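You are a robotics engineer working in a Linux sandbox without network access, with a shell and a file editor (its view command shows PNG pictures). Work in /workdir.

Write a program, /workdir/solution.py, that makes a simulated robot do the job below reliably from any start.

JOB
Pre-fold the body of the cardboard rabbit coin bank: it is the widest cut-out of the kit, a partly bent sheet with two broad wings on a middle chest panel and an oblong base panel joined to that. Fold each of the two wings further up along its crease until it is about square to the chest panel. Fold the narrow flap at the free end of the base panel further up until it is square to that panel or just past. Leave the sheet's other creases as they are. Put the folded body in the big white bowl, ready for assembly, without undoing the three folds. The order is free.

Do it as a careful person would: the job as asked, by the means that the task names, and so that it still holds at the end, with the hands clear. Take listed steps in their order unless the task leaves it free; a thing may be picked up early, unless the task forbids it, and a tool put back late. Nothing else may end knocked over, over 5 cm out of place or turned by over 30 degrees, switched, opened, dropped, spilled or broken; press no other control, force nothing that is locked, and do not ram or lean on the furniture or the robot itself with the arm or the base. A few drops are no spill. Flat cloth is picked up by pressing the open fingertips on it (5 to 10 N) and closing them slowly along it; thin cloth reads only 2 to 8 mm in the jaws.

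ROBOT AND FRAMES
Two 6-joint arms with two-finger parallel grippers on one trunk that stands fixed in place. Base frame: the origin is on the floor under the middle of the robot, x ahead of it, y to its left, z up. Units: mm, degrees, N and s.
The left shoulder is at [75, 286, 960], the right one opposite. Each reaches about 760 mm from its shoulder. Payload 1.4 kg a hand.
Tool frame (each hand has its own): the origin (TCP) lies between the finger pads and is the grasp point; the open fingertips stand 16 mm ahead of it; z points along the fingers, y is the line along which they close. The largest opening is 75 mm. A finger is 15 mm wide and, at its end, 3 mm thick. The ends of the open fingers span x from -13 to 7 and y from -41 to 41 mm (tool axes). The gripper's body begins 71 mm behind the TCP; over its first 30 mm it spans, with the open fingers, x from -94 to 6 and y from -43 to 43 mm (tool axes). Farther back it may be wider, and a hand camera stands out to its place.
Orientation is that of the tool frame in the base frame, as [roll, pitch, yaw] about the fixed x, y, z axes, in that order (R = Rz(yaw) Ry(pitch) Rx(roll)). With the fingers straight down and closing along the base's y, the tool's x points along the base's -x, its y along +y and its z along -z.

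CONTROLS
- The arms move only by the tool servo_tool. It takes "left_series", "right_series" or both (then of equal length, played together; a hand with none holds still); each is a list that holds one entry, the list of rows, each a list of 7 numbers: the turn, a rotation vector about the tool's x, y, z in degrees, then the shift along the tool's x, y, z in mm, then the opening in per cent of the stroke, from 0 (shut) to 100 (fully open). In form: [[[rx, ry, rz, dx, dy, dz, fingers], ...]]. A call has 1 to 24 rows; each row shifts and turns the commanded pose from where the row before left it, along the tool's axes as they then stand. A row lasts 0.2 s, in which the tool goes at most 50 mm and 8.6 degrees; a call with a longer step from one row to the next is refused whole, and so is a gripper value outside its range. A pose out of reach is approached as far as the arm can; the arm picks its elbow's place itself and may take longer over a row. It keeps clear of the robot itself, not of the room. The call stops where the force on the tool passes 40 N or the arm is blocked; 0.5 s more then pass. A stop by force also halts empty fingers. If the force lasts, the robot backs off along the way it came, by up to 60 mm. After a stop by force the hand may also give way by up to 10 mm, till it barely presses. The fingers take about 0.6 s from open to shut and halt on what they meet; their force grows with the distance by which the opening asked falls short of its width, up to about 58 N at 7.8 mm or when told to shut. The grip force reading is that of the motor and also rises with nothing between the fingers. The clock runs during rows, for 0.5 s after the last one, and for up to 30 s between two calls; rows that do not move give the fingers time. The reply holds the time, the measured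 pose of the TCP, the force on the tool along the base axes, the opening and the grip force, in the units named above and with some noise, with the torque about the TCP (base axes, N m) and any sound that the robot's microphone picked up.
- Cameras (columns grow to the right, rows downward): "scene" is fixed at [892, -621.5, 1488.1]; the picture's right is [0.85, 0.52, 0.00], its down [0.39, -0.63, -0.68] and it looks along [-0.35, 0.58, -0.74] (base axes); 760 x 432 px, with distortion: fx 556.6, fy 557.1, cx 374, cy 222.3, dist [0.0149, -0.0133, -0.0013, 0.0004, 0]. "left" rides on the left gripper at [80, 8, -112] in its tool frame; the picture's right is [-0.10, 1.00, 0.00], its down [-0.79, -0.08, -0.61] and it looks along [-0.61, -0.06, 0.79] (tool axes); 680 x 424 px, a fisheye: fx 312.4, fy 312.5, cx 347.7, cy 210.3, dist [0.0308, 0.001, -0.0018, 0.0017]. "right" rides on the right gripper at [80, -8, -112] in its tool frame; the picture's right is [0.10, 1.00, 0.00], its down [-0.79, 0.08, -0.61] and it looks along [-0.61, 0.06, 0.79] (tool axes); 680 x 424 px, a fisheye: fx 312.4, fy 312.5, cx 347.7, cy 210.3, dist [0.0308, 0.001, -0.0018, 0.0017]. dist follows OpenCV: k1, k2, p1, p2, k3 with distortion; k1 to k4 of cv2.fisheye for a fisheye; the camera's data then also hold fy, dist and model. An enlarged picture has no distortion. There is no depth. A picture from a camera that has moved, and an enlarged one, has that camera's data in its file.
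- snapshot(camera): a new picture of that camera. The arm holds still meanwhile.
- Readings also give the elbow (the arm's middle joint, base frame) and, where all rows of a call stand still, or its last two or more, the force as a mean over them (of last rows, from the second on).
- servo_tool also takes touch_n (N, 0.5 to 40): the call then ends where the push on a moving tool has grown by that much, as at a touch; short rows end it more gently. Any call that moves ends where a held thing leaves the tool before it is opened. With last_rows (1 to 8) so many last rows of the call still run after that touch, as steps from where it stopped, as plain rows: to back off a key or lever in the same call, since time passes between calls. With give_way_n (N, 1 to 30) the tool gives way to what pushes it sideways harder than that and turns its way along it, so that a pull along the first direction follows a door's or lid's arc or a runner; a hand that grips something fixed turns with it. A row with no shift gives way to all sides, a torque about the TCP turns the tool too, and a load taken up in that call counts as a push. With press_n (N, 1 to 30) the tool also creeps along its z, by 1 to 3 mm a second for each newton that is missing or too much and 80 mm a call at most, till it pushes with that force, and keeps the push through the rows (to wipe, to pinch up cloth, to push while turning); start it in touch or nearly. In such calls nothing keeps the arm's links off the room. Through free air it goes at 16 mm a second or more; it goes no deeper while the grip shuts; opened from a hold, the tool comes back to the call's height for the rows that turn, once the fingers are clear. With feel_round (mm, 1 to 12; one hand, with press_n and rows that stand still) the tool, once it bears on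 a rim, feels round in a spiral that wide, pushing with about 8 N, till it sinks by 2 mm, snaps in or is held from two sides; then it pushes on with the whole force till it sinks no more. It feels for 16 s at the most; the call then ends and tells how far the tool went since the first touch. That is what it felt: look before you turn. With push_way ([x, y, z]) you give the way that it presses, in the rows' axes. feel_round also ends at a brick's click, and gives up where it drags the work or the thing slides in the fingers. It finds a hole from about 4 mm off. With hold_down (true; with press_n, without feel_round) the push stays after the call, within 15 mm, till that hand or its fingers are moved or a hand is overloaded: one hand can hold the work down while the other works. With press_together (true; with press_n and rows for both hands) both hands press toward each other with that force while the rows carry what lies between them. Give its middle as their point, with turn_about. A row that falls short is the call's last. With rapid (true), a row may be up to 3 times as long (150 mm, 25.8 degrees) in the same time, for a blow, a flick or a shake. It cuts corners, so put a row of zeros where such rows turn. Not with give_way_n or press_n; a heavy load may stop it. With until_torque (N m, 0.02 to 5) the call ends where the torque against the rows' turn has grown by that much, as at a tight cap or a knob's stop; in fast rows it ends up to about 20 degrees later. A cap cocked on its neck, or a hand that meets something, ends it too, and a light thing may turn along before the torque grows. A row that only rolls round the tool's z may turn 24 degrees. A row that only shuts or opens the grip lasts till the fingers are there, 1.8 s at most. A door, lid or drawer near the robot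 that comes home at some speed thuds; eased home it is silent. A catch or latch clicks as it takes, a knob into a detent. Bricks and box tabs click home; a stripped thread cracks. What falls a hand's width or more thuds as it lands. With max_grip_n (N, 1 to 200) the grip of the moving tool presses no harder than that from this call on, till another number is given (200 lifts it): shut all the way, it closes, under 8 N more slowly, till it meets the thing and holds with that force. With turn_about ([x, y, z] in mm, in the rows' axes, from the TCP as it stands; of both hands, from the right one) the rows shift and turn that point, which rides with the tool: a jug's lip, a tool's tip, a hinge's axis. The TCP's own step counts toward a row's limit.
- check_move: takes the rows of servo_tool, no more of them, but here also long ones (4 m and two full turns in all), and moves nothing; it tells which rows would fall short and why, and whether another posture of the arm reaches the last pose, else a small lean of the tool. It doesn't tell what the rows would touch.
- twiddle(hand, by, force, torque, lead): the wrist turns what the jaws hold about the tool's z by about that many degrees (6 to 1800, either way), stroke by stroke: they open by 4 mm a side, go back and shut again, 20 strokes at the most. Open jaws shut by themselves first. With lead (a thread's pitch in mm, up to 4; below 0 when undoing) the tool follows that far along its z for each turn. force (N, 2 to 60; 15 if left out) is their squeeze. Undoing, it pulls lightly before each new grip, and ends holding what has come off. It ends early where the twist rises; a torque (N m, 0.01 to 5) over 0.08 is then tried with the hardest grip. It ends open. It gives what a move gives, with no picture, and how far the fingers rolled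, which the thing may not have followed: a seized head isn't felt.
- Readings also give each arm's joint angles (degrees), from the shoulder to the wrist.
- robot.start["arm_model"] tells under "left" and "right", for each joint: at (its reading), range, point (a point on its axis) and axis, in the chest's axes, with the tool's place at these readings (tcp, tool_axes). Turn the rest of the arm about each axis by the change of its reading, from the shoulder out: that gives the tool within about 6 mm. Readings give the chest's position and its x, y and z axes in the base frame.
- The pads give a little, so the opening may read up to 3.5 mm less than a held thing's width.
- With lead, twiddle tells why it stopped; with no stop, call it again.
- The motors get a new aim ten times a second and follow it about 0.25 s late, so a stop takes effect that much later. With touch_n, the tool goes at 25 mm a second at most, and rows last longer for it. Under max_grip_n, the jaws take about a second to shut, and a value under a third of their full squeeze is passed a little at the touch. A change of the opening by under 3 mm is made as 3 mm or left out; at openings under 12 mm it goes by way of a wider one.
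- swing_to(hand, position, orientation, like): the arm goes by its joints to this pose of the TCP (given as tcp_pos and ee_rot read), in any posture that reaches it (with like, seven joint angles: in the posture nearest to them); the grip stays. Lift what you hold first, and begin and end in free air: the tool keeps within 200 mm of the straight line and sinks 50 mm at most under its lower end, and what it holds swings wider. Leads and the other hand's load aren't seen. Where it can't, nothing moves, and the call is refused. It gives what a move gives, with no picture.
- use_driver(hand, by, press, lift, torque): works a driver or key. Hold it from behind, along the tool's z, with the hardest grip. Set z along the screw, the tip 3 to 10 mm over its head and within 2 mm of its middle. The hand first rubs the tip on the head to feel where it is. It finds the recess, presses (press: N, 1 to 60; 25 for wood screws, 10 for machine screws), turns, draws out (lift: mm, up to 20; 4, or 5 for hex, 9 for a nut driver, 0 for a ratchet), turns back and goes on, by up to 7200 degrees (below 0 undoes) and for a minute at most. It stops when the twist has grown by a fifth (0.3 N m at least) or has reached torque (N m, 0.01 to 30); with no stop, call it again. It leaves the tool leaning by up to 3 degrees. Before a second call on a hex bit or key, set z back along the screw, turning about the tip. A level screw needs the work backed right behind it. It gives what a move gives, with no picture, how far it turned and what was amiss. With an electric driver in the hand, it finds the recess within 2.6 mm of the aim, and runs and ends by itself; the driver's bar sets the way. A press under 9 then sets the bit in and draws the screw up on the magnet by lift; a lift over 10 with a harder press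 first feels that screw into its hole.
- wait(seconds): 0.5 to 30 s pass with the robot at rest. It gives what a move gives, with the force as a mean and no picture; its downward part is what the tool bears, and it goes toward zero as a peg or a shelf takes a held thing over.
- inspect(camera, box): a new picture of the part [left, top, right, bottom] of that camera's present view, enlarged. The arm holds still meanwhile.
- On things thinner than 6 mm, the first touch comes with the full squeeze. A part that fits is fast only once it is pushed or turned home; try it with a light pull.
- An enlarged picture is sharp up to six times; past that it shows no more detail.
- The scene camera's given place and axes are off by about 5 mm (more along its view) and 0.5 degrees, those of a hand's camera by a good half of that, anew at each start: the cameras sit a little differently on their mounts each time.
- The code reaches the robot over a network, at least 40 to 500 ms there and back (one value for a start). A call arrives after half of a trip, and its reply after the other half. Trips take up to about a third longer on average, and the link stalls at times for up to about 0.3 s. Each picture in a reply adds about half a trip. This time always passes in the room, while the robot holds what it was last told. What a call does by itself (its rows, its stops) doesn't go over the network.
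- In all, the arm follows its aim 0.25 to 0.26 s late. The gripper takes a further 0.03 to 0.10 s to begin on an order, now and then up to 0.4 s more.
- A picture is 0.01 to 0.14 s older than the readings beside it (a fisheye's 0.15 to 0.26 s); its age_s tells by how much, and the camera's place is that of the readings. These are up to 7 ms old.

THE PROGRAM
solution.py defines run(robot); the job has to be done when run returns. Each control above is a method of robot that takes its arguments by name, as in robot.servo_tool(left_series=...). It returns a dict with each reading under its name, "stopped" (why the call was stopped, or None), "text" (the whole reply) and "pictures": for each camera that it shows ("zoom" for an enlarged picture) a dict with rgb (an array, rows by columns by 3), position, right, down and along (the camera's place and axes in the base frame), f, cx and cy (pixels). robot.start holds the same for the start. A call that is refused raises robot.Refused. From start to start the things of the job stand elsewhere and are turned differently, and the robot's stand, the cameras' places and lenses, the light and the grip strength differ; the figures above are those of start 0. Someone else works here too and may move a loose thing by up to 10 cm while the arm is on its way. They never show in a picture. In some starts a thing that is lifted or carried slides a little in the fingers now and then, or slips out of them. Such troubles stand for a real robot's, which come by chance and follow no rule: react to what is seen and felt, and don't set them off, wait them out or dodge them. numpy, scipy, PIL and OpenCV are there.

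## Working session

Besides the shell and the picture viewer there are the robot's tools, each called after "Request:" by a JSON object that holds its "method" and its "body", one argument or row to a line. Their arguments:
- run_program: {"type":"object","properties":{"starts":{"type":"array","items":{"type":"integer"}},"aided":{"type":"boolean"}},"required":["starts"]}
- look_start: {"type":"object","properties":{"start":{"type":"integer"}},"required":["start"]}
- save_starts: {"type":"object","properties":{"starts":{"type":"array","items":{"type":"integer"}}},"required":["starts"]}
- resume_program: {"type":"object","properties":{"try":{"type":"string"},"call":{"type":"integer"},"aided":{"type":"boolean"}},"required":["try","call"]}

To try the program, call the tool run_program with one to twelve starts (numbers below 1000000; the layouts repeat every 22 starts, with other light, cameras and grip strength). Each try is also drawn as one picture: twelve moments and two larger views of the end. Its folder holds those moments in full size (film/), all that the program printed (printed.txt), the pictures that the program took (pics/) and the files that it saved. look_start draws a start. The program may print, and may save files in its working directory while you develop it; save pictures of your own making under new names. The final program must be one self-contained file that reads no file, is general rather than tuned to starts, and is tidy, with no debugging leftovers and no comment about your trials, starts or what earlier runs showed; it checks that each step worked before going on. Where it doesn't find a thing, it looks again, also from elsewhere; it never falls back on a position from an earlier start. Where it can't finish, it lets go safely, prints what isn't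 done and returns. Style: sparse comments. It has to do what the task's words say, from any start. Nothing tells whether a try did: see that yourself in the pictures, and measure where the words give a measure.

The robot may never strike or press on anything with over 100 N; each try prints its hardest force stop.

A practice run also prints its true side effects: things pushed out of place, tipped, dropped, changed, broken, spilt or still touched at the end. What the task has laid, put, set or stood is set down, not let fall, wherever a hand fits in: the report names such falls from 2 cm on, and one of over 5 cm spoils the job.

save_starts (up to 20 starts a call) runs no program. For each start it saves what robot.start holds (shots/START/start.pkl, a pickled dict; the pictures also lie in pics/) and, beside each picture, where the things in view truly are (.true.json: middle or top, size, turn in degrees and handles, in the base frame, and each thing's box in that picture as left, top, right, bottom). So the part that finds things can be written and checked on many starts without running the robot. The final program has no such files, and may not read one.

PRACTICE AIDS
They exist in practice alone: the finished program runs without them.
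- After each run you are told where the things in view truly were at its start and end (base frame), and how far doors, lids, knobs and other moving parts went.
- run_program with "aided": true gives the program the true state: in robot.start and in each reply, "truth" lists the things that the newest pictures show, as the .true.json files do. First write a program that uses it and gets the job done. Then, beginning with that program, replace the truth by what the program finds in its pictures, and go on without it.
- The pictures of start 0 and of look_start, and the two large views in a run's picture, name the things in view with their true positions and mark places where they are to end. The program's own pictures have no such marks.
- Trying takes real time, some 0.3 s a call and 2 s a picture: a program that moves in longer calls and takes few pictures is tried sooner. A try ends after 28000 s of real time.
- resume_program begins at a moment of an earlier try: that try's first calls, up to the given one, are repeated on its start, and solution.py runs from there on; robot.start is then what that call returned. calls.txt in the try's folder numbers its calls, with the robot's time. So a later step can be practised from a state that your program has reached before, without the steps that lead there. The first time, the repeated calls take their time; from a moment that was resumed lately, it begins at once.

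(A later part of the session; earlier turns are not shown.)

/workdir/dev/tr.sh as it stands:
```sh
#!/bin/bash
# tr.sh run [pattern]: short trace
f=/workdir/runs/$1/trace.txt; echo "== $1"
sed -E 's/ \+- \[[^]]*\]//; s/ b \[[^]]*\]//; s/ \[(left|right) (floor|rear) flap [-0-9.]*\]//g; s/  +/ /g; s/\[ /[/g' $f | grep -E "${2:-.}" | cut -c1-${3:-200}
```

View /workdir/start0/pics/000_scene.png

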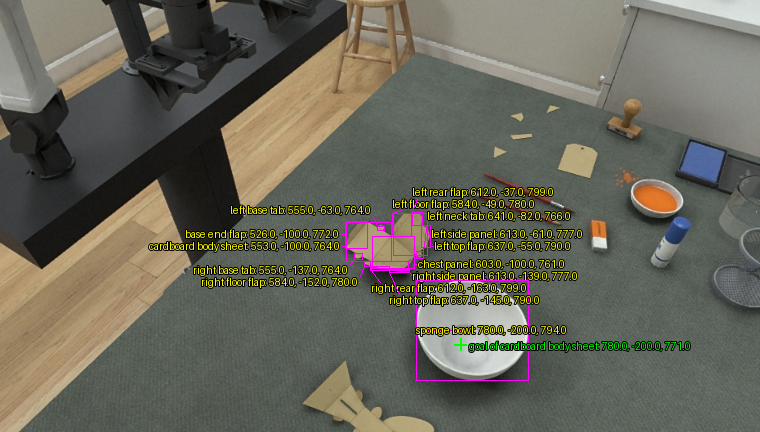

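```bash
cd /workdir; ls runs; dev/tr.sh 009_start7 . 190; cat dev/env.py dev/t.py dev/show.py dev/mont.py; ls runs/009_start7 runs/009_start7/film; nproc
```

```text
003_start2
003_start5
004_start2
005_start4
006_start21
006_start9
007_start2
008_start0
008_start4
008_start8
009_start0
009_start1
009_start10
009_start11
009_start12
009_start3
009_start6
009_start7
010_start11
011_start11
012_start11
013_start11
014_start11
== 009_start7
#3 survey 0.78/436 0.40/272 0.40/228 0.80/442 1.00/496 1.00/496 1.00/496 1.00/572 1.00/496 [417.2 -86.2 0.9] [0. 0. -0.4] [7.1 47.2 45.5 44.4] [620.2 -188.8 828. ] | true [428. -100. 1.] [-0
#3 PICK_UP t 0.0 left left wing lean -40 flip -1 rating 16.0 [0. 6. 6.]
#8 look 0.86/488 0.86/488 0.56/332 0.57/340 0.91/486 d15.4 [425.8 -98.9 0.7] [-0.4 0.2 -0.1] [7.9 49. 45.6 44.1] | true [428. -100. 1.] [-0. -0. 0.] F45.0 L44.9 R45.0 C7.9 
#10 look 0.93/502 d1.8 [426.9 -99.3 2.1] [-0.1 0.2 -1.3] [7.9 47.9 45.5 44.4] | true [428. -100. 1.] [-0. -0. 0.] F45.0 L44.9 R45.0 C7.9 
#14 look 0.92/508 d7.9 [432.2 -105.1 2.2] [-0.3 -0.1 -0.7] [8. 46.9 45.4 44.2] | true [428. -100. 1.] [-0. -0. 0.] F45.0 L44.9 R45.0 C7.9 
#21 look 0.93/510 d0.6 [432.7 -105.4 2.1] [-0.2 -0.1 -1. ] [7.9 46.2 45.2 44.5] | true [428. -100. 1.] [-0. -0. 0.] F45.0 L44.9 R45.0 C7.9 
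#23 pinched w 0.6 miss [0.9 0.4 -0.3] | true [428. -101. 1.] [0.6 0. 0.6] F45.0 L44.1 R44.9 C7.5 
#25 hold 0.93/494 w 0.6 [431.6 -105.3 18.1] [0.5 -0.1 -0.7] | true [428. -101. 17.] [0.6 0. 0.6] F45.0 L44.1 R44.8 C7.5 
#27 hold 0.96/492 w 0.6 [405.1 -73.2 19.6] [0.2 -0.1 -30.4] | true [401. -69. 17.] [0.6 -0.1 -29.4] F45.0 L43.7 R44.7 C7.5 
#32 look 0.99/490 d3.3 [403.5 -75. 1. ] [-0.2 0.1 -30.4] [7. 46. 44.2 44.4] | true [401. -69. 1.] [-0. 0. -29.4] F45.0 L43.3 R44.6 C6.9 
#32 FOLD t 56.9 right end flap lean -15 flip -1 rating 14.2 [0. 6. 6.]
#38 look 0.96/370 0.96/368 0.34/182 0.97/374 0.99/386 d7.9 [399.6 -68.2 0.9] [0.1 0.1 -29.1] [6.9 46.1 44.1 44.3] | true [401. -69. 1.] [-0. 0. -29.4] F45.0 L43.3 R44.6 C6.9 
#40 look 1.00/590 d1.7 [399.4 -66.5 0.6] [0.6 -0.1 -29.1] [6.8 45.6 43.5 44.7] | true [401. -69. 1.] [-0. 0. -29.4] F45.0 L43.3 R44.6 C6.9 
#47 look 0.98/526 d1.6 [400.6 -67.5 1.1] [0.5 -0.2 -28.8] [6.9 45.6 43.2 44.9] | true [401. -69. 1.] [-0. 0. -29.4] F45.0 L43.3 R44.6 C6.9 
#50 pinched w 0.2 miss [0.1 -0.1 -0.3] | true [400. -68. 1.] [-0.3 -1.1 -28.6] F62.9 L43.4 R44.6 C6.7 
#58 look 1.00/432 d3.3 [398.8 -70.3 0.6] [0.5 0.3 -29.2] [6.9 94.2 43.1 44.2] | true [402. -70. 1.] [-0. 0. -28.9] F94.4 L43.5 R44.2 C7.0 
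#58 FOLD t 109.6 left left wing lean -30 flip -1 rating 15.0 [2. 6. 6.]
#63 look 0.99/600 d3.9 [402.6 -70.9 1.5] [0.2 0.4 -30.1] [6.7 94.1 43.6 44.1] | true [402. -70. 1.] [-0. 0. -28.9] F94.4 L43.5 R44.2 C7.0 
#65 look 0.99/542 d5.3 [404.1 -76. 0.7] [-0.7 0. -30.2] [7.3 94.5 43.8 44. ] | true [402. -70. 1.] [-0. 0. -28.9] F94.4 L43.5 R44.2 C7.0 
#69 look 0.99/536 d2.6 [402.8 -78.1 1.4] [-0.8 -0.2 -30.4] [7.4 95.4 43.7 44. ] | true [402. -70. 1.] [-0. 0. -28.9] F94.4 L43.5 R44.2 C7.0 
#73 pinched w 0.6 miss [0.4 -0.4 0.1] | true [401. -71. 1.] [0.8 -1.4 -28.6] F94.4 L41.8 R44.2 C6.6 
#81 look 1.00/548 d2.4 [400.5 -78.9 1.4] [-0.2 -0. -29.9] [6. 95.3 86.1 44. ] | true [398. -75. 1.] [-0. 0. -28.6] F94.4 L86.1 R43.8 C5.7 
#81 FOLD t 159.1 right right wing lean -15 flip 1 rating 13.9 [2. 9. 6.]
#86 look 1.00/578 d5.7 [396.2 -75.2 1. ] [0.1 0.2 -28.5] [5.8 95.4 86.3 44. ] | true [398. -75. 1.] [-0. 0. -28.6] F94.4 L86.1 R43.8 C5.7 
#88 look 0.96/474 d0.8 [396.9 -75.4 0.8] [0.6 -0.4 -29.1] [5.9 95.4 86.1 44.1] | true [398. -75. 1.] [-0. 0. -28.6] F94.4 L86.1 R43.8 C5.7 
#91 look 0.94/442 d1.7 [396. -74.1 1.4] [0.7 -0.5 -28.8] [6.1 95.4 85.9 44.3] | true [398. -75. 1.] [-0. 0. -28.6] F94.4 L86.1 R43.8 C5.7 
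#93 pinched w 0.6 miss [0.4 0.2 -0.6] | true [398. -74. 1.] [-0. 0. -28.6] F94.4 L86.0 R43.7 C5.8 
#100 look 1.00/518 d2.4 [394.1 -72.6 1.1] [0.2 -0.1 -28.5] [6.2 95.5 85.5 87.9] | true [396. -71. 1.] [-0. 0. -28.6] F94.4 L85.5 R87.7 C5.9
#100 DELIVER t 204.1 right left wing lean -30 flip -1 rating 12.0 [2. 9. 7.4]
#100 PICK_UP t 204.1 right left wing lean -30 flip -1 rating 12.0 [2. 9. 7.4]
#102 look 1.00/598 d1.6 [395.6 -72.8 0.9] [-0.1 -0.4 -28.6] [6.1 95.5 85.4 87.6] | true [396. -71. 1.] [-0. 0. -28.6] F94.4 L85.5 R87.7 C5.9
#104 look 0.99/584 d1.6 [396.6 -74.2 0.8] [-0.1 -0.4 -28.9] [6.2 95.5 85.5 87.5] | true [396. -71. 1.] [-0. 0. -28.6] F94.4 L85.5 R87.7 C5.9
#111 look 0.97/528 d0.8 [395.8 -74.3 0.6] [-0.2 -0.3 -28.9] [6.2 95.6 85.6 87.3] | true [396. -71. 1.] [-0. 0. -28.6] F94.4 L85.5 R87.7 C5.9 
#112 pinched w 0.6 miss [0.1 0.2 0.2] | true [396. -72. 1.] [-0.6 0.1 -28.1] F94.4 L85.8 R87.4 C6.0 
#114 hold 0.97/458 w 0.6 [394.1 -75.4 14.8] [-0.7 0.3 -28.7] | true [395. -73. 14.] [-0.6 0.1 -28.1] F94.4 L85.4 R87.0 C6.1 
#115 watch 1.00/496 [620.2 -188.8 828. ] | true [630. -200. 828.] rel [235. -127. 54.]
#117 hold 1.00/512 w 0.6 [620. -188.4 95.6] [0.6 -9.7 32.2] | true [619. -186. 95.] [0.3 -9.3 32.8] F94.4 L84.4 R85.9 C6.4 
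#118 sight 0.95/382 0.95/382 0.95/382 0.95/382 0.95/382 0.05/12 0.95/382 0.95/382 0.95/382 [8.7 -13.9 3.4] [628.9 -202.7 831.4] rel [8.9 -14.3 -24.1] | true [630. -200. 828.] rel [10. -14. -
#125 hold 0.98/504 w 0.6 [632.1 -203.4 80.6] [-0.3 -10.5 32. ] | true [632. -200. 79.] [-0.5 -10.7 32.9] F94.4 L83.5 R85.1 C6.7 
#126 sight 0.96/386 0.96/386 0.96/386 0.96/386 0.96/386 0.96/386 0.96/386 0.96/386 0.96/386 [-0.2 -0.1 0.3] [628.7 -202.8 831.7] rel [-3.4 0.6 -8.9] | true [630. -200. 828.] rel [-2. 0. -11.
#129 release | true [630. -203. 52.] [-0.8 -9.7 32.4] F94.4 L83.2 R84.7 C6.9 
END #134 t 264.1 cpu 13 0.38/176 | true [632. -203. 34.] [-0.1 -11.9 33. ] F94.4 L83.2 R84.9 C13.1 [right neck tab 2.3]
import pickle,glob,sys,time,json
for f in sorted(glob.glob('/workdir/dev/p[0-9]_*.py'))+['/workdir/dev/dbg.py']: exec(compile(open(f).read(),f,'exec'))
def load(d): return pickle.load(open(f'/workdir/runs/{d}/log.pkl','rb'))
def zooms(d):
    L=load(d);tint={c:table_tint(p) for c,p in L[0][2]['pictures'].items()}
    for i,(n,k,r) in enumerate(L):
        if n=='inspect': yield i,k['camera'],View(r['pictures']['zoom'],tint[k['camera']]),r
def tile(ims,cols=4,w=390,out='/workdir/pics/a.png'):
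    res=[]
    for im in ims:
        s=w/max(im.shape[:2]);im=cv2.resize(im,None,fx=s,fy=s,interpolation=cv2.INTER_AREA);c=np.zeros((w,w,3),np.uint8);c[:min(w,im.shape[0]),:min(w,im.shape[1])]=im[:w,:w];res.append(c)
    while len(res)%cols: res.append(res[0]*0)
    cv2.imwrite(out,np.vstack([np.hstack(res[i:i+cols]) for i in range(0,len(res),cols)]))
def replay(d):
    """yield (call, view, start thing, fitted thing, share, length) for each logged fit"""
    L=load(d);views={}
    for i,cam,kind,p0,a0,d0,p1,a1,share,length,(tint,bl) in L[-1][2]['fits']:
        j=i
        while not L[j][2].get('pictures'): j-=1
        if j not in views: views={j:View(list(L[j][2]['pictures'].values())[0],cam,tint,bl)}
        mk=(lambda p,a:Sheet(p,a,d0)) if kind=='Sheet' else (lambda p,a:Bowl(p))
        yield j,views[j],mk(p0,a0),mk(p1,a1),share,length
def show(d,calls,cols=4,w=390):
    ims=[];seen=set()
    for j,v,a,b,s,l in replay(d):
        if j in calls and (j,type(b)) not in seen:
            seen.add((j,type(b)));im=overlay(v,b);cv2.putText(im,'#%d %.2f'%(j,s),(5,25),0,.9,(0,255,255),2);ims.append(im)
    tile(ims,cols,w)
def run_dir(n): return sorted(glob.glob('/workdir/runs/%03d_*'%n))
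exec(open('env.py').read())
class R: pass
r=R();r.start=pickle.load(open(f'../shots/0/start.pkl','rb'));A=[Arm(r,h) for h in('left','right')]
def d(m): return '%s %s l%d f%d'%(m.arm.hand[0],NAMES[m.grip.panel][:4],m.grip.lean,np.sign(m.grip.tool[2,1]))
for x,y in ((378,0),(428,-100),(478,0),(528,-50),(578,-100)):
    S=Sheet(shift((x,y,RESTING)));B=Bowl(shift((x+202,y-100,TABLE)));t0=time.time()
    F=Sheet(S.pose,(0,8,95,86,86))
    T=[fold_moves(A,S,FLAP),fold_moves(A,S.bent(FLAP,95),LEFT),fold_moves(A,S.bent(FLAP,95).bent(LEFT,86),RIGHT),delivery_moves(A,F,B)];t1=time.time()
    print(x,y,[len(t) for t in T],['%.0f %s'%(a,d(m)) for a,m in(best_move(t,S.pose,B) for t in T)],'%.1f'%(t1-t0))
    rows,cols=np.indices(MAP_SHAPE);px=cols*MAP_STEP+MAP_CORNER[0];py=rows*MAP_STEP+MAP_CORNER[1]
    free=(px>x-140)&(px<x+60)&(abs(py-y)<90)
    m,P=best_relocation(S,B,free,carry_moves(A,S),T)
    print('   ->',d(m),'%.0f %.0f'%(rate(m,S.pose,B),rate(m,P,B)),P[:2,3]-S.pose[:2,3],'%.0f'%rotvec(P[:3,:3])[2],['%.0f %s'%(a,d(m)) for a,m in(best_move(t,P,B) for t in T)],'%.1f'%(time.time()-t1))
    a,m=best_move(T[3],P,B);a,p=best_release(m.arm,F,m.keys[1],B);q=p;print('   release %.1f'%a,q[:3,3]-B.pose[:3,3],rotvec(q[:3,:3]))
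    for a in A:
        o=overview(a,S.middle());print('   over',a.hand,a.margin(o).round(),np.degrees(np.arccos(unit((o@a.mount)[:3,3]-S.middle())[2])).round(),end='')
    print()
exec(open('/workdir/dev/env.py').read())
d=sys.argv[1];calls=[int(x) for x in sys.argv[2:]]
show(d,calls,min(4,len(calls)) if len(calls)!=6 else 3,390 if len(calls)>6 or len(calls)==4 else 500)
import sys,glob
from PIL import Image,ImageDraw
def mont(fs,out,cols=3,w=500):
    ims=[Image.open(f).convert('RGB') for f in fs]
    ims=[i.resize((w,int(i.height*w/i.width))) for i in ims]
    rows=[ims[i:i+cols] for i in range(0,len(ims),cols)]
    H=sum(max(i.height for i in r) for r in rows);im=Image.new('RGB',(w*cols,H));y=0;d=ImageDraw.Draw(im);n=0
    for r in rows:
        for j,i in enumerate(r): im.paste(i,(j*w,y));d.text((j*w+3,y+3),fs[n].split('/')[-1],fill='red');n+=1
        y+=max(i.height for i in r)
    im.save(out)
if __name__=='__main__':
    fs=[f for p in sys.argv[3:] for f in sorted(glob.glob(p))]
    mont(fs,'/workdir/pics/a.png',int(sys.argv[1]),int(sys.argv[2]))
runs/009_start7:
calls.txt
film
film.png
log.pkl
pics
printed.txt
solution.py
trace.txt

runs/009_start7/film:
00_0s.png
01_17s.png
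02_36s.png
03_55s.png
04_81s.png
05_99s.png
06_117s.png
07_140s.png
08_166s.png
09_196s.png
10_234s.png
11_265s.png
2
```

```bash
cd /workdir; cat dev/e5.py; for r in 012 013 014; do echo == $r; cat runs/${r}_start11/printed.txt | cut -c1-220 | head -40; done
```

```text
RESUME=('009_start11',117)
def sub():
    t=truth(_t());return ' '.join('%s%.1f'%(k[0]+k.split()[1][0],t[k]['now']) for k in t if k.split()[0] in('left','right') and k.split()[1] in('side','floor','rear','top') and 'now' in t[k] and k.split()[0]==SIDE[0])
SIDE=['right']
def experiment(s,move):
    arm=move.arm
    for panel,lean,flip,dx,dy,force in TESTS:
        SIDE[0]='right' if panel==RIGHT else 'left'
        g=[g for g in grips(panel,(lean,)) if np.sign(g.tool[2,1])==flip][0]
        g=g._replace(tool=shift((dx,dy*(-1 if panel==RIGHT else 1),0))@g.tool)
        p=tool_pose(s.sheet,g);m=Move(arm,g,inv(s.sheet.pose)@np.array([p@BACKED,p]),0)
        SHUT[0]=force if force<2 else 0;s.robot.servo_tool(right_series=[[[0]*6+[OPENING/.75]]],max_grip_n=force if force>=2 else 200)
        s.approach(m);a=sub();s.pinch(m);b=sub();p=arm.pose
        arm.settle([shift(z*Z)@p for z in (3,6)]);c=sub();arm.send([],pause=10);d=sub();f=SPY[0].last['right_grasp_force'],SPY[0].last['right_grip_width']
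        arm.settle([shift(z*Z)@p for z in (3,0)]);s.withdraw(arm)
        print('T',panel,lean,flip,dx,dy,force,f,'|',a,'|',b,'|',c,'|',d,'|',sub())
    s.delivered=True
Job.deliver=experiment
SHUT=[0];_g=Arm.grip
Arm.grip=lambda s,o:_g(s,o or SHUT[0])
TESTS=[(RIGHT,-55,1,0,0,f) for f in (0.9,0.5,0.1)]+[(RIGHT,-55,1,0,-3,0.3),(RIGHT,-55,1,0,3,0.3),(RIGHT,-55,1,0,0,4),(RIGHT,-55,1,0,-3,4),(RIGHT,-55,1,10,-7,200),(RIGHT,-55,1,0,0,200)]
== 012
start 214.6 795.1 19.6 0.0 1.0 F96.3 L87.6 R87.2 C4.9  [-0.4, 2.0]
shut 8 218.3 797.1 0.7 30.8 1.0 F96.3 L87.3 R86.1 C5.3  [-0.4, 0.2]
up 219.8 802.1 0.7 30.9 6.0 F96.2 L87.2 R85.9 C5.4  [-0.4, 0.1]
wait 222.5 802.2 0.7 30.6 6.0 F96.2 L87.0 R85.5 C5.6  [-0.4, 0.0]
down 224.1 803.2 0.7 30.7 7.0 F96.2 L86.9 R85.3 C5.7  [-0.3, 0.0]
open 226.2 805.5 20.0 0.0 1.0 F96.2 L86.7 R85.6 C3.3  [-0.3, 0.1]
shut 20 229.9 805.4 1.1 29.2 1.0 F96.2 L86.5 R86.8 C4.0  [-18.4, 0.4]
up 231.4 806.9 1.1 29.4 1.0 F96.2 L86.4 R85.5 C4.2  [-18.8, 0.3]
wait 234.1 806.9 1.1 30.0 1.0 F96.2 L86.3 R85.5 C4.5  [-19.3, 0.3]
down 235.6 806.4 1.1 29.7 1.0 F96.1 L86.3 R85.6 C4.7  [-19.5, 0.3]
open 237.7 804.6 19.2 0.0 1.0 F96.1 L86.3 R82.8 C4.7  [-29.2, 0.3]
shut 200 240.6 805.6 0.7 55.3 1.0 F96.1 L86.2 R86.7 C5.0  [-23.6, 0.0]
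up 242.1 805.8 0.7 55.3 1.0 F96.1 L86.2 R86.8 C5.1  [-23.2, -0.0]
wait 244.8 805.9 0.7 54.7 1.0 F96.1 L86.1 R86.7 C5.3  [-22.6, -0.0]
down 246.3 806.0 0.7 55.0 1.0 F96.1 L86.1 R86.3 C5.5  [-22.3, -0.0]
open 248.4 805.9 20.0 0.0 1.0 F96.1 L86.1 R84.6 C5.5  [-34.2, 0.1]
== 013
T 4 -55 1 0 0 200 55.3 | rs87.2 rf-0.4 rr2.0 rt0.1 | rs87.0 rr0.2 rf-7.0 rt0.1 | rs82.2 rr0.1 rf-6.7 rt0.0 | rs82.1 rr0.0 rf-6.2 rt0.0 | rs82.8 rf-17.9 rr0.2 rt0.0
T 4 -55 1 0 -4 200 55.2 | rs82.8 rf-17.9 rr0.2 rt0.0 | rs82.6 rr0.1 rf-6.8 rt0.0 | rs76.4 rr0.1 rf-6.7 rt0.0 | rs76.4 rr0.1 rf-6.7 rt0.0 | rs79.6 rf-19.4 rr0.2 rt-0.0
T 4 -55 1 0 -8 200 55.1 | rs79.6 rf-19.4 rr0.2 rt-0.0 | rs79.7 rf-5.6 rr0.4 rt-0.0 | rs74.1 rf-5.3 rr0.8 rt-0.0 | rs74.2 rf-5.3 rr0.8 rt-0.0 | rs74.9 rf-14.0 rr0.9 rt-0.0
T 4 -55 1 0 0 200 55.0 | rs74.9 rf-14.0 rr0.9 rt-0.0 | rs74.8 rr0.1 rf-5.0 rt-0.0 | rs69.9 rr0.1 rf-4.9 rt-0.0 | rs69.8 rr0.1 rf-4.8 rt-0.0 | rs72.4 rf-9.1 rr0.2 rt-0.0
T 4 -55 1 -8 -4 200 55.1 | rs72.4 rf-9.1 rr0.2 rt-0.0 | rs71.8 rf-2.7 rr0.4 rt-0.0 | rs65.7 rf2.4 rr0.8 rt-0.0 | rs65.8 rf2.5 rr1.0 rt-0.0 | rs68.1 rf6.0 rr1.1 rt-0.0
T 4 -40 1 0 0 200 55.6 | rs68.1 rf6.0 rr1.1 rt-0.0 | rs69.5 rr0.5 rf3.8 rt-0.0 | rs69.3 rr0.3 rf2.8 rt-0.0 | rs69.1 rr0.2 rf2.3 rt-0.0 | rs70.4 rr0.3 rf0.8 rt-0.0
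T 4 -55 1 0 0 8 36.3 | rs70.4 rf0.8 rr0.3 rt-0.0 | rs69.8 rr0.1 rf1.4 rt-0.0 | rs69.4 rr0.0 rf1.3 rt-0.0 | rs69.2 rr0.0 rf1.2 rt-0.0 | rs69.1 rr0.1 rf1.2 rt-0.0
T 4 -55 1 0 2 200 55.0 | rs69.1 rf1.2 rr0.1 rt-0.0 | rs69.3 rr0.0 rf1.0 rt-0.0 | rs69.1 rr0.0 rf1.0 rt-0.0 | rs69.0 rr0.0 rf1.1 rt-0.0 | rs69.4 rf0.7 rr0.1 rt-0.0
END #284 t 438.8 cpu 12  | true [384.  39.   1.] [-0.  -0.  26.8] F95.8 L85.8 R69.4 C6.8 

== 014
T 4 -55 1 0 0 0.9 (54.9, 0.7) | rs87.2 rf-0.4 rr2.0 rt0.1 | rs86.7 rr0.3 rf-0.4 rt0.1 | rs86.3 rr0.1 rf-0.4 rt0.0 | rs85.9 rr0.0 rf-0.4 rt0.0 | rs86.9 rf-0.4 rr0.1 rt0.0
T 4 -55 1 0 0 0.5 (55.0, 0.7) | rs86.9 rf-0.4 rr0.1 rt0.0 | rs86.9 rr0.0 rf-0.4 rt0.0 | rs86.1 rr0.0 rf-0.4 rt0.0 | rs85.6 rr0.0 rf-0.3 rt0.0 | rs87.1 rr0.1 rf-0.3 rt0.0
T 4 -55 1 0 0 0.1 (54.9, 0.7) | rs87.1 rf-0.3 rr0.1 rt0.0 | rs87.0 rr0.0 rf-0.4 rt-0.0 | rs85.7 rr0.0 rf-0.3 rt-0.0 | rs85.4 rr0.0 rf-0.3 rt-0.0 | rs87.2 rr0.1 rf-0.3 rt-0.0
T 4 -55 1 0 -3 0.3 (54.7, 0.7) | rs87.2 rf-0.3 rr0.1 rt-0.0 | rs87.2 rr-0.0 rf-0.3 rt-0.0 | rs86.4 rr0.0 rf-0.4 rt-0.0 | rs85.9 rr0.0 rf-0.3 rt-0.0 | rs87.2 rr0.1 rf-0.3 rt-0.0
T 4 -55 1 0 3 0.3 (55.1, 0.7) | rs87.2 rf-0.3 rr0.1 rt-0.0 | rs87.0 rr0.1 rf-0.4 rt-0.0 | rs86.7 rr0.1 rf-0.4 rt-0.0 | rs86.2 rr0.1 rf-0.4 rt-0.0 | rs87.0 rr0.2 rf-0.4 rt-0.0
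T 4 -55 1 0 0 4 (32.9, 0.7) | rs87.0 rf-0.4 rr0.2 rt-0.0 | rs87.2 rr-0.1 rf-0.4 rt-0.0 | rs86.9 rr-0.0 rf-0.4 rt-0.0 | rs86.3 rr0.0 rf-0.4 rt-0.0 | rs86.4 rr0.1 rf-0.4 rt-0.0
T 4 -55 1 0 -3 4 (51.6, 0.7) | rs86.4 rf-0.4 rr0.1 rt-0.0 | rs86.2 rr-0.1 rf-0.4 rt-0.0 | rs85.5 rr0.0 rf-0.3 rt-0.0 | rs85.1 rr0.0 rf-0.3 rt-0.0 | rs85.7 rf-0.3 rr0.1 rt-0.0
T 4 -55 1 10 -7 200 (55.4, 0.7) | rs85.7 rf-0.3 rr0.1 rt-0.0 | rs85.7 rr0.2 rf-0.3 rt0.1 | rs85.1 rr0.5 rf-0.3 rt0.1 | rs84.8 rr0.6 rf-0.3 rt0.1 | rs85.7 rr0.7 rf-0.3 rt0.0
T 4 -55 1 0 0 200 (54.8, 0.7) | rs85.7 rf-0.3 rr0.7 rt0.0 | rs85.4 rr0.1 rf-6.8 rt0.0 | rs81.2 rr0.0 rf-6.1 rt0.0 | rs81.1 rr0.0 rf-6.0 rt0.0 | rs80.8 rr0.2 rf-14.1 rt0.0
END #318 t 482.6 cpu 13  | true [385.  41.   1.] [-0.  -0.  30.7] F95.8 L85.8 R80.8 C6.9 [right floor flap -14.1]
```

```bash
cd /workdir; cat > solution.py <<'E'
def run(robot):
    for hand in ('left','right'):
        for mm,n in ((0.5,7),(0.1,7),(0.2,200),(0,7)):
            robot.servo_tool(**{hand+'_series':[[[0]*6+[20/.75]]*7]},max_grip_n=n)
            r=robot.servo_tool(**{hand+'_series':[[[0]*6+[mm/.75]]*7]},max_grip_n=n)
            r2=robot.servo_tool(**{hand+'_series':[[[0]*6+[mm/.75]]*7]})
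            print(hand,mm,n,r['t'],r[hand+'_grip_width'],r[hand+'_grasp_force'],r2[hand+'_grip_width'],r2[hand+'_grasp_force'])
    print(r['text'])
E
```

```text
(no output)
```

Request:
{"method": "run_program", "body": {
  "starts": [2],
  "aided": true
}}

```text
start 2: the program ran to its end; ended at 62 s after 24 calls; force stops 0; side effects: none; picture: runs/015_start2/film.png
truly, at the start (base frame, mm): base end flap middle [326.0, 0.0, 772.0], turned to 45.0 degrees (shut 0.0, open 98.0); left side panel middle [413.0, 39.0, 777.0], turned to 44.9 degrees (shut 0.0, open 82.0); right side panel middle [413.0, -39.0, 777.0], turned to 45.0 degrees (shut 0.0, open 82.0); cardboard body sheet middle [353.0, 0.0, 764.0], turned -90.0 degrees; sponge bowl middle [580.0, -100.0, 794.0], turned -90.0 degrees; left rear flap middle [412.0, 63.0, 799.0], turned to -0.0 degrees (shut 0.0, open 94.0); right rear flap middle [412.0, -63.0, 799.0], turned to 2.0 degrees (shut 0.0, open 94.0); right floor flap middle [384.0, -52.0, 780.0], turned to 2.0 degrees (shut 0.0, open 109.0); left floor flap middle [384.0, 51.0, 780.0], turned to 3.0 degrees (shut 0.0, open 109.0); right base tab middle [355.0, -37.0, 764.0], turned to 5.0 degrees (shut 0.0, open 109.0); left base tab middle [355.0, 37.0, 764.0], turned to -0.0 degrees (shut 0.0, open 109.0); left top flap middle [437.0, 45.0, 790.0], turned to -0.0 degrees (shut 0.0, open 85.0); right top flap middle [437.0, -45.0, 790.0], turned to -0.0 degrees (shut 0.0, open 85.0); chest panel middle [403.0, 0.0, 761.0], turned to 7.9 degrees (shut 0.0, open 99.0); left neck tab middle [441.0, 18.0, 766.0], turned to -0.0 degrees (shut 0.0, open 75.0); rump panel middle [450.0, -255.0, 769.0], turned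 to 33.0 degrees (shut 0.0, open 29.0)
truly, at the end (base frame, mm): base end flap middle [326.0, 0.0, 772.0], turned to 45.0 degrees (shut 0.0, open 98.0); left side panel middle [413.0, 39.0, 777.0], turned to 44.9 degrees (shut 0.0, open 82.0); right side panel middle [413.0, -39.0, 777.0], turned to 45.0 degrees (shut 0.0, open 82.0); cardboard body sheet middle [353.0, 0.0, 764.0], turned -90.0 degrees; sponge bowl middle [580.0, -100.0, 794.0], turned -90.0 degrees; left rear flap middle [412.0, 63.0, 799.0], turned to -0.0 degrees (shut 0.0, open 94.0); right rear flap middle [412.0, -63.0, 799.0], turned to 2.0 degrees (shut 0.0, open 94.0); right floor flap middle [384.0, -52.0, 780.0], turned to 2.0 degrees (shut 0.0, open 109.0); left floor flap middle [384.0, 51.0, 780.0], turned to 3.0 degrees (shut 0.0, open 109.0); right base tab middle [355.0, -37.0, 764.0], turned to 5.0 degrees (shut 0.0, open 109.0); left base tab middle [355.0, 37.0, 764.0], turned to -0.0 degrees (shut 0.0, open 109.0); left top flap middle [437.0, 45.0, 790.0], turned to -0.0 degrees (shut 0.0, open 85.0); right top flap middle [437.0, -45.0, 790.0], turned to -0.0 degrees (shut 0.0, open 85.0); chest panel middle [403.0, 0.0, 761.0], turned to 7.9 degrees (shut 0.0, open 99.0); left neck tab middle [441.0, 18.0, 766.0], turned to -0.0 degrees (shut 0.0, open 75.0); rump panel middle [450.0, -255.0, 769.0], turned to 33.0 degrees (shut 0.0, open 29.0)
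truly, parts that move: base end flap turns from 0 (shut) to 98 (open) degrees: 45 at the start, 45 to 45 on the way, 45 at the end; left side panel turns from 0 (shut) to 82 (open) degrees: 44.9 at the start, 44.9 to 44.9 on the way, 44.9 at the end; right side panel turns from 0 (shut) to 82 (open) degrees: 45 at the start, 45 to 45 on the way, 45 at the end; left rear flap turns from 0 (shut) to 94 (open) degrees: -0 at the start, -0 to -0 on the way, -0 at the end; right rear flap turns from 0 (shut) to 94 (open) degrees: 2 at the start, 2 to 2 on the way, 2 at the end; right floor flap turns from 0 (shut) to 109 (open) degrees: 2 at the start, 2 to 2 on the way, 2 at the end; left floor flap turns from 0 (shut) to 109 (open) degrees: 3 at the start, 3 to 3 on the way, 3 at the end; right base tab turns from 0 (shut) to 109 (open) degrees: 5 at the start, 5 to 5 on the way, 5 at the end
left 0.5 7 8.2 0.0 10.1 0.0 9.9
left 0.1 7 15.7 0.0 30.2 0.0 29.8
left 0.2 200 22.1 0.0 39.9 0.0 39.6
left 0 7 29.1 0.0 30.1 0.0 29.8
right 0.5 7 39.5 0.0 10.1 0.0 10.2
right 0.1 7 46.8 0.0 9.9 0.0 10.8
right 0.2 200 53.2 0.0 39.9 0.0 39.6
right 0 7 60.2 0.0 30.3 0.0 30.3
t: 60.2
left_tcp_pos: [250.2, 107.1, 1019.4]
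left_ee_rot: [-179.5, -0.2, 180.0]
left_contact_force: [0.0, 0.6, 0.3]
left_mean force: [-0.02, 0.11, 0.03]
left_ft_torque: [-0.01, -0.01, -0.03]
left_grip_width: 0.0
left_grasp_force: 29.5
left_joint angles: [39.2, 7.2, 0.0, 88.0, 84.6, 89.5, 39.2]
left_elbow: [100.9, 266.0, 1221.9]
right_tcp_pos: [249.2, -111.3, 1018.7]
right_ee_rot: [-180.0, -0.1, -179.8]
right_contact_force: [0.4, 0.4, 0.7]
right_mean force: [0.05, 0.2, 0.04]
right_ft_torque: [0.02, 0.0, -0.02]
right_grip_width: 0.0
right_grasp_force: 30.3
right_joint angles: [39.0, 6.7, 0.0, 88.7, 84.7, 90.0, 38.8]
right_elbow: [100.1, -268.2, 1222.0]
right joints allow a turn about the tool's z of: [80.0, -170.0]
chest position: [-0.1, 0.1, 960.0]
chest axes: [[1.0, 0.0, 0.0], [0.0, 1.0, 0.0], [0.0, 0.0, 1.0]]
```

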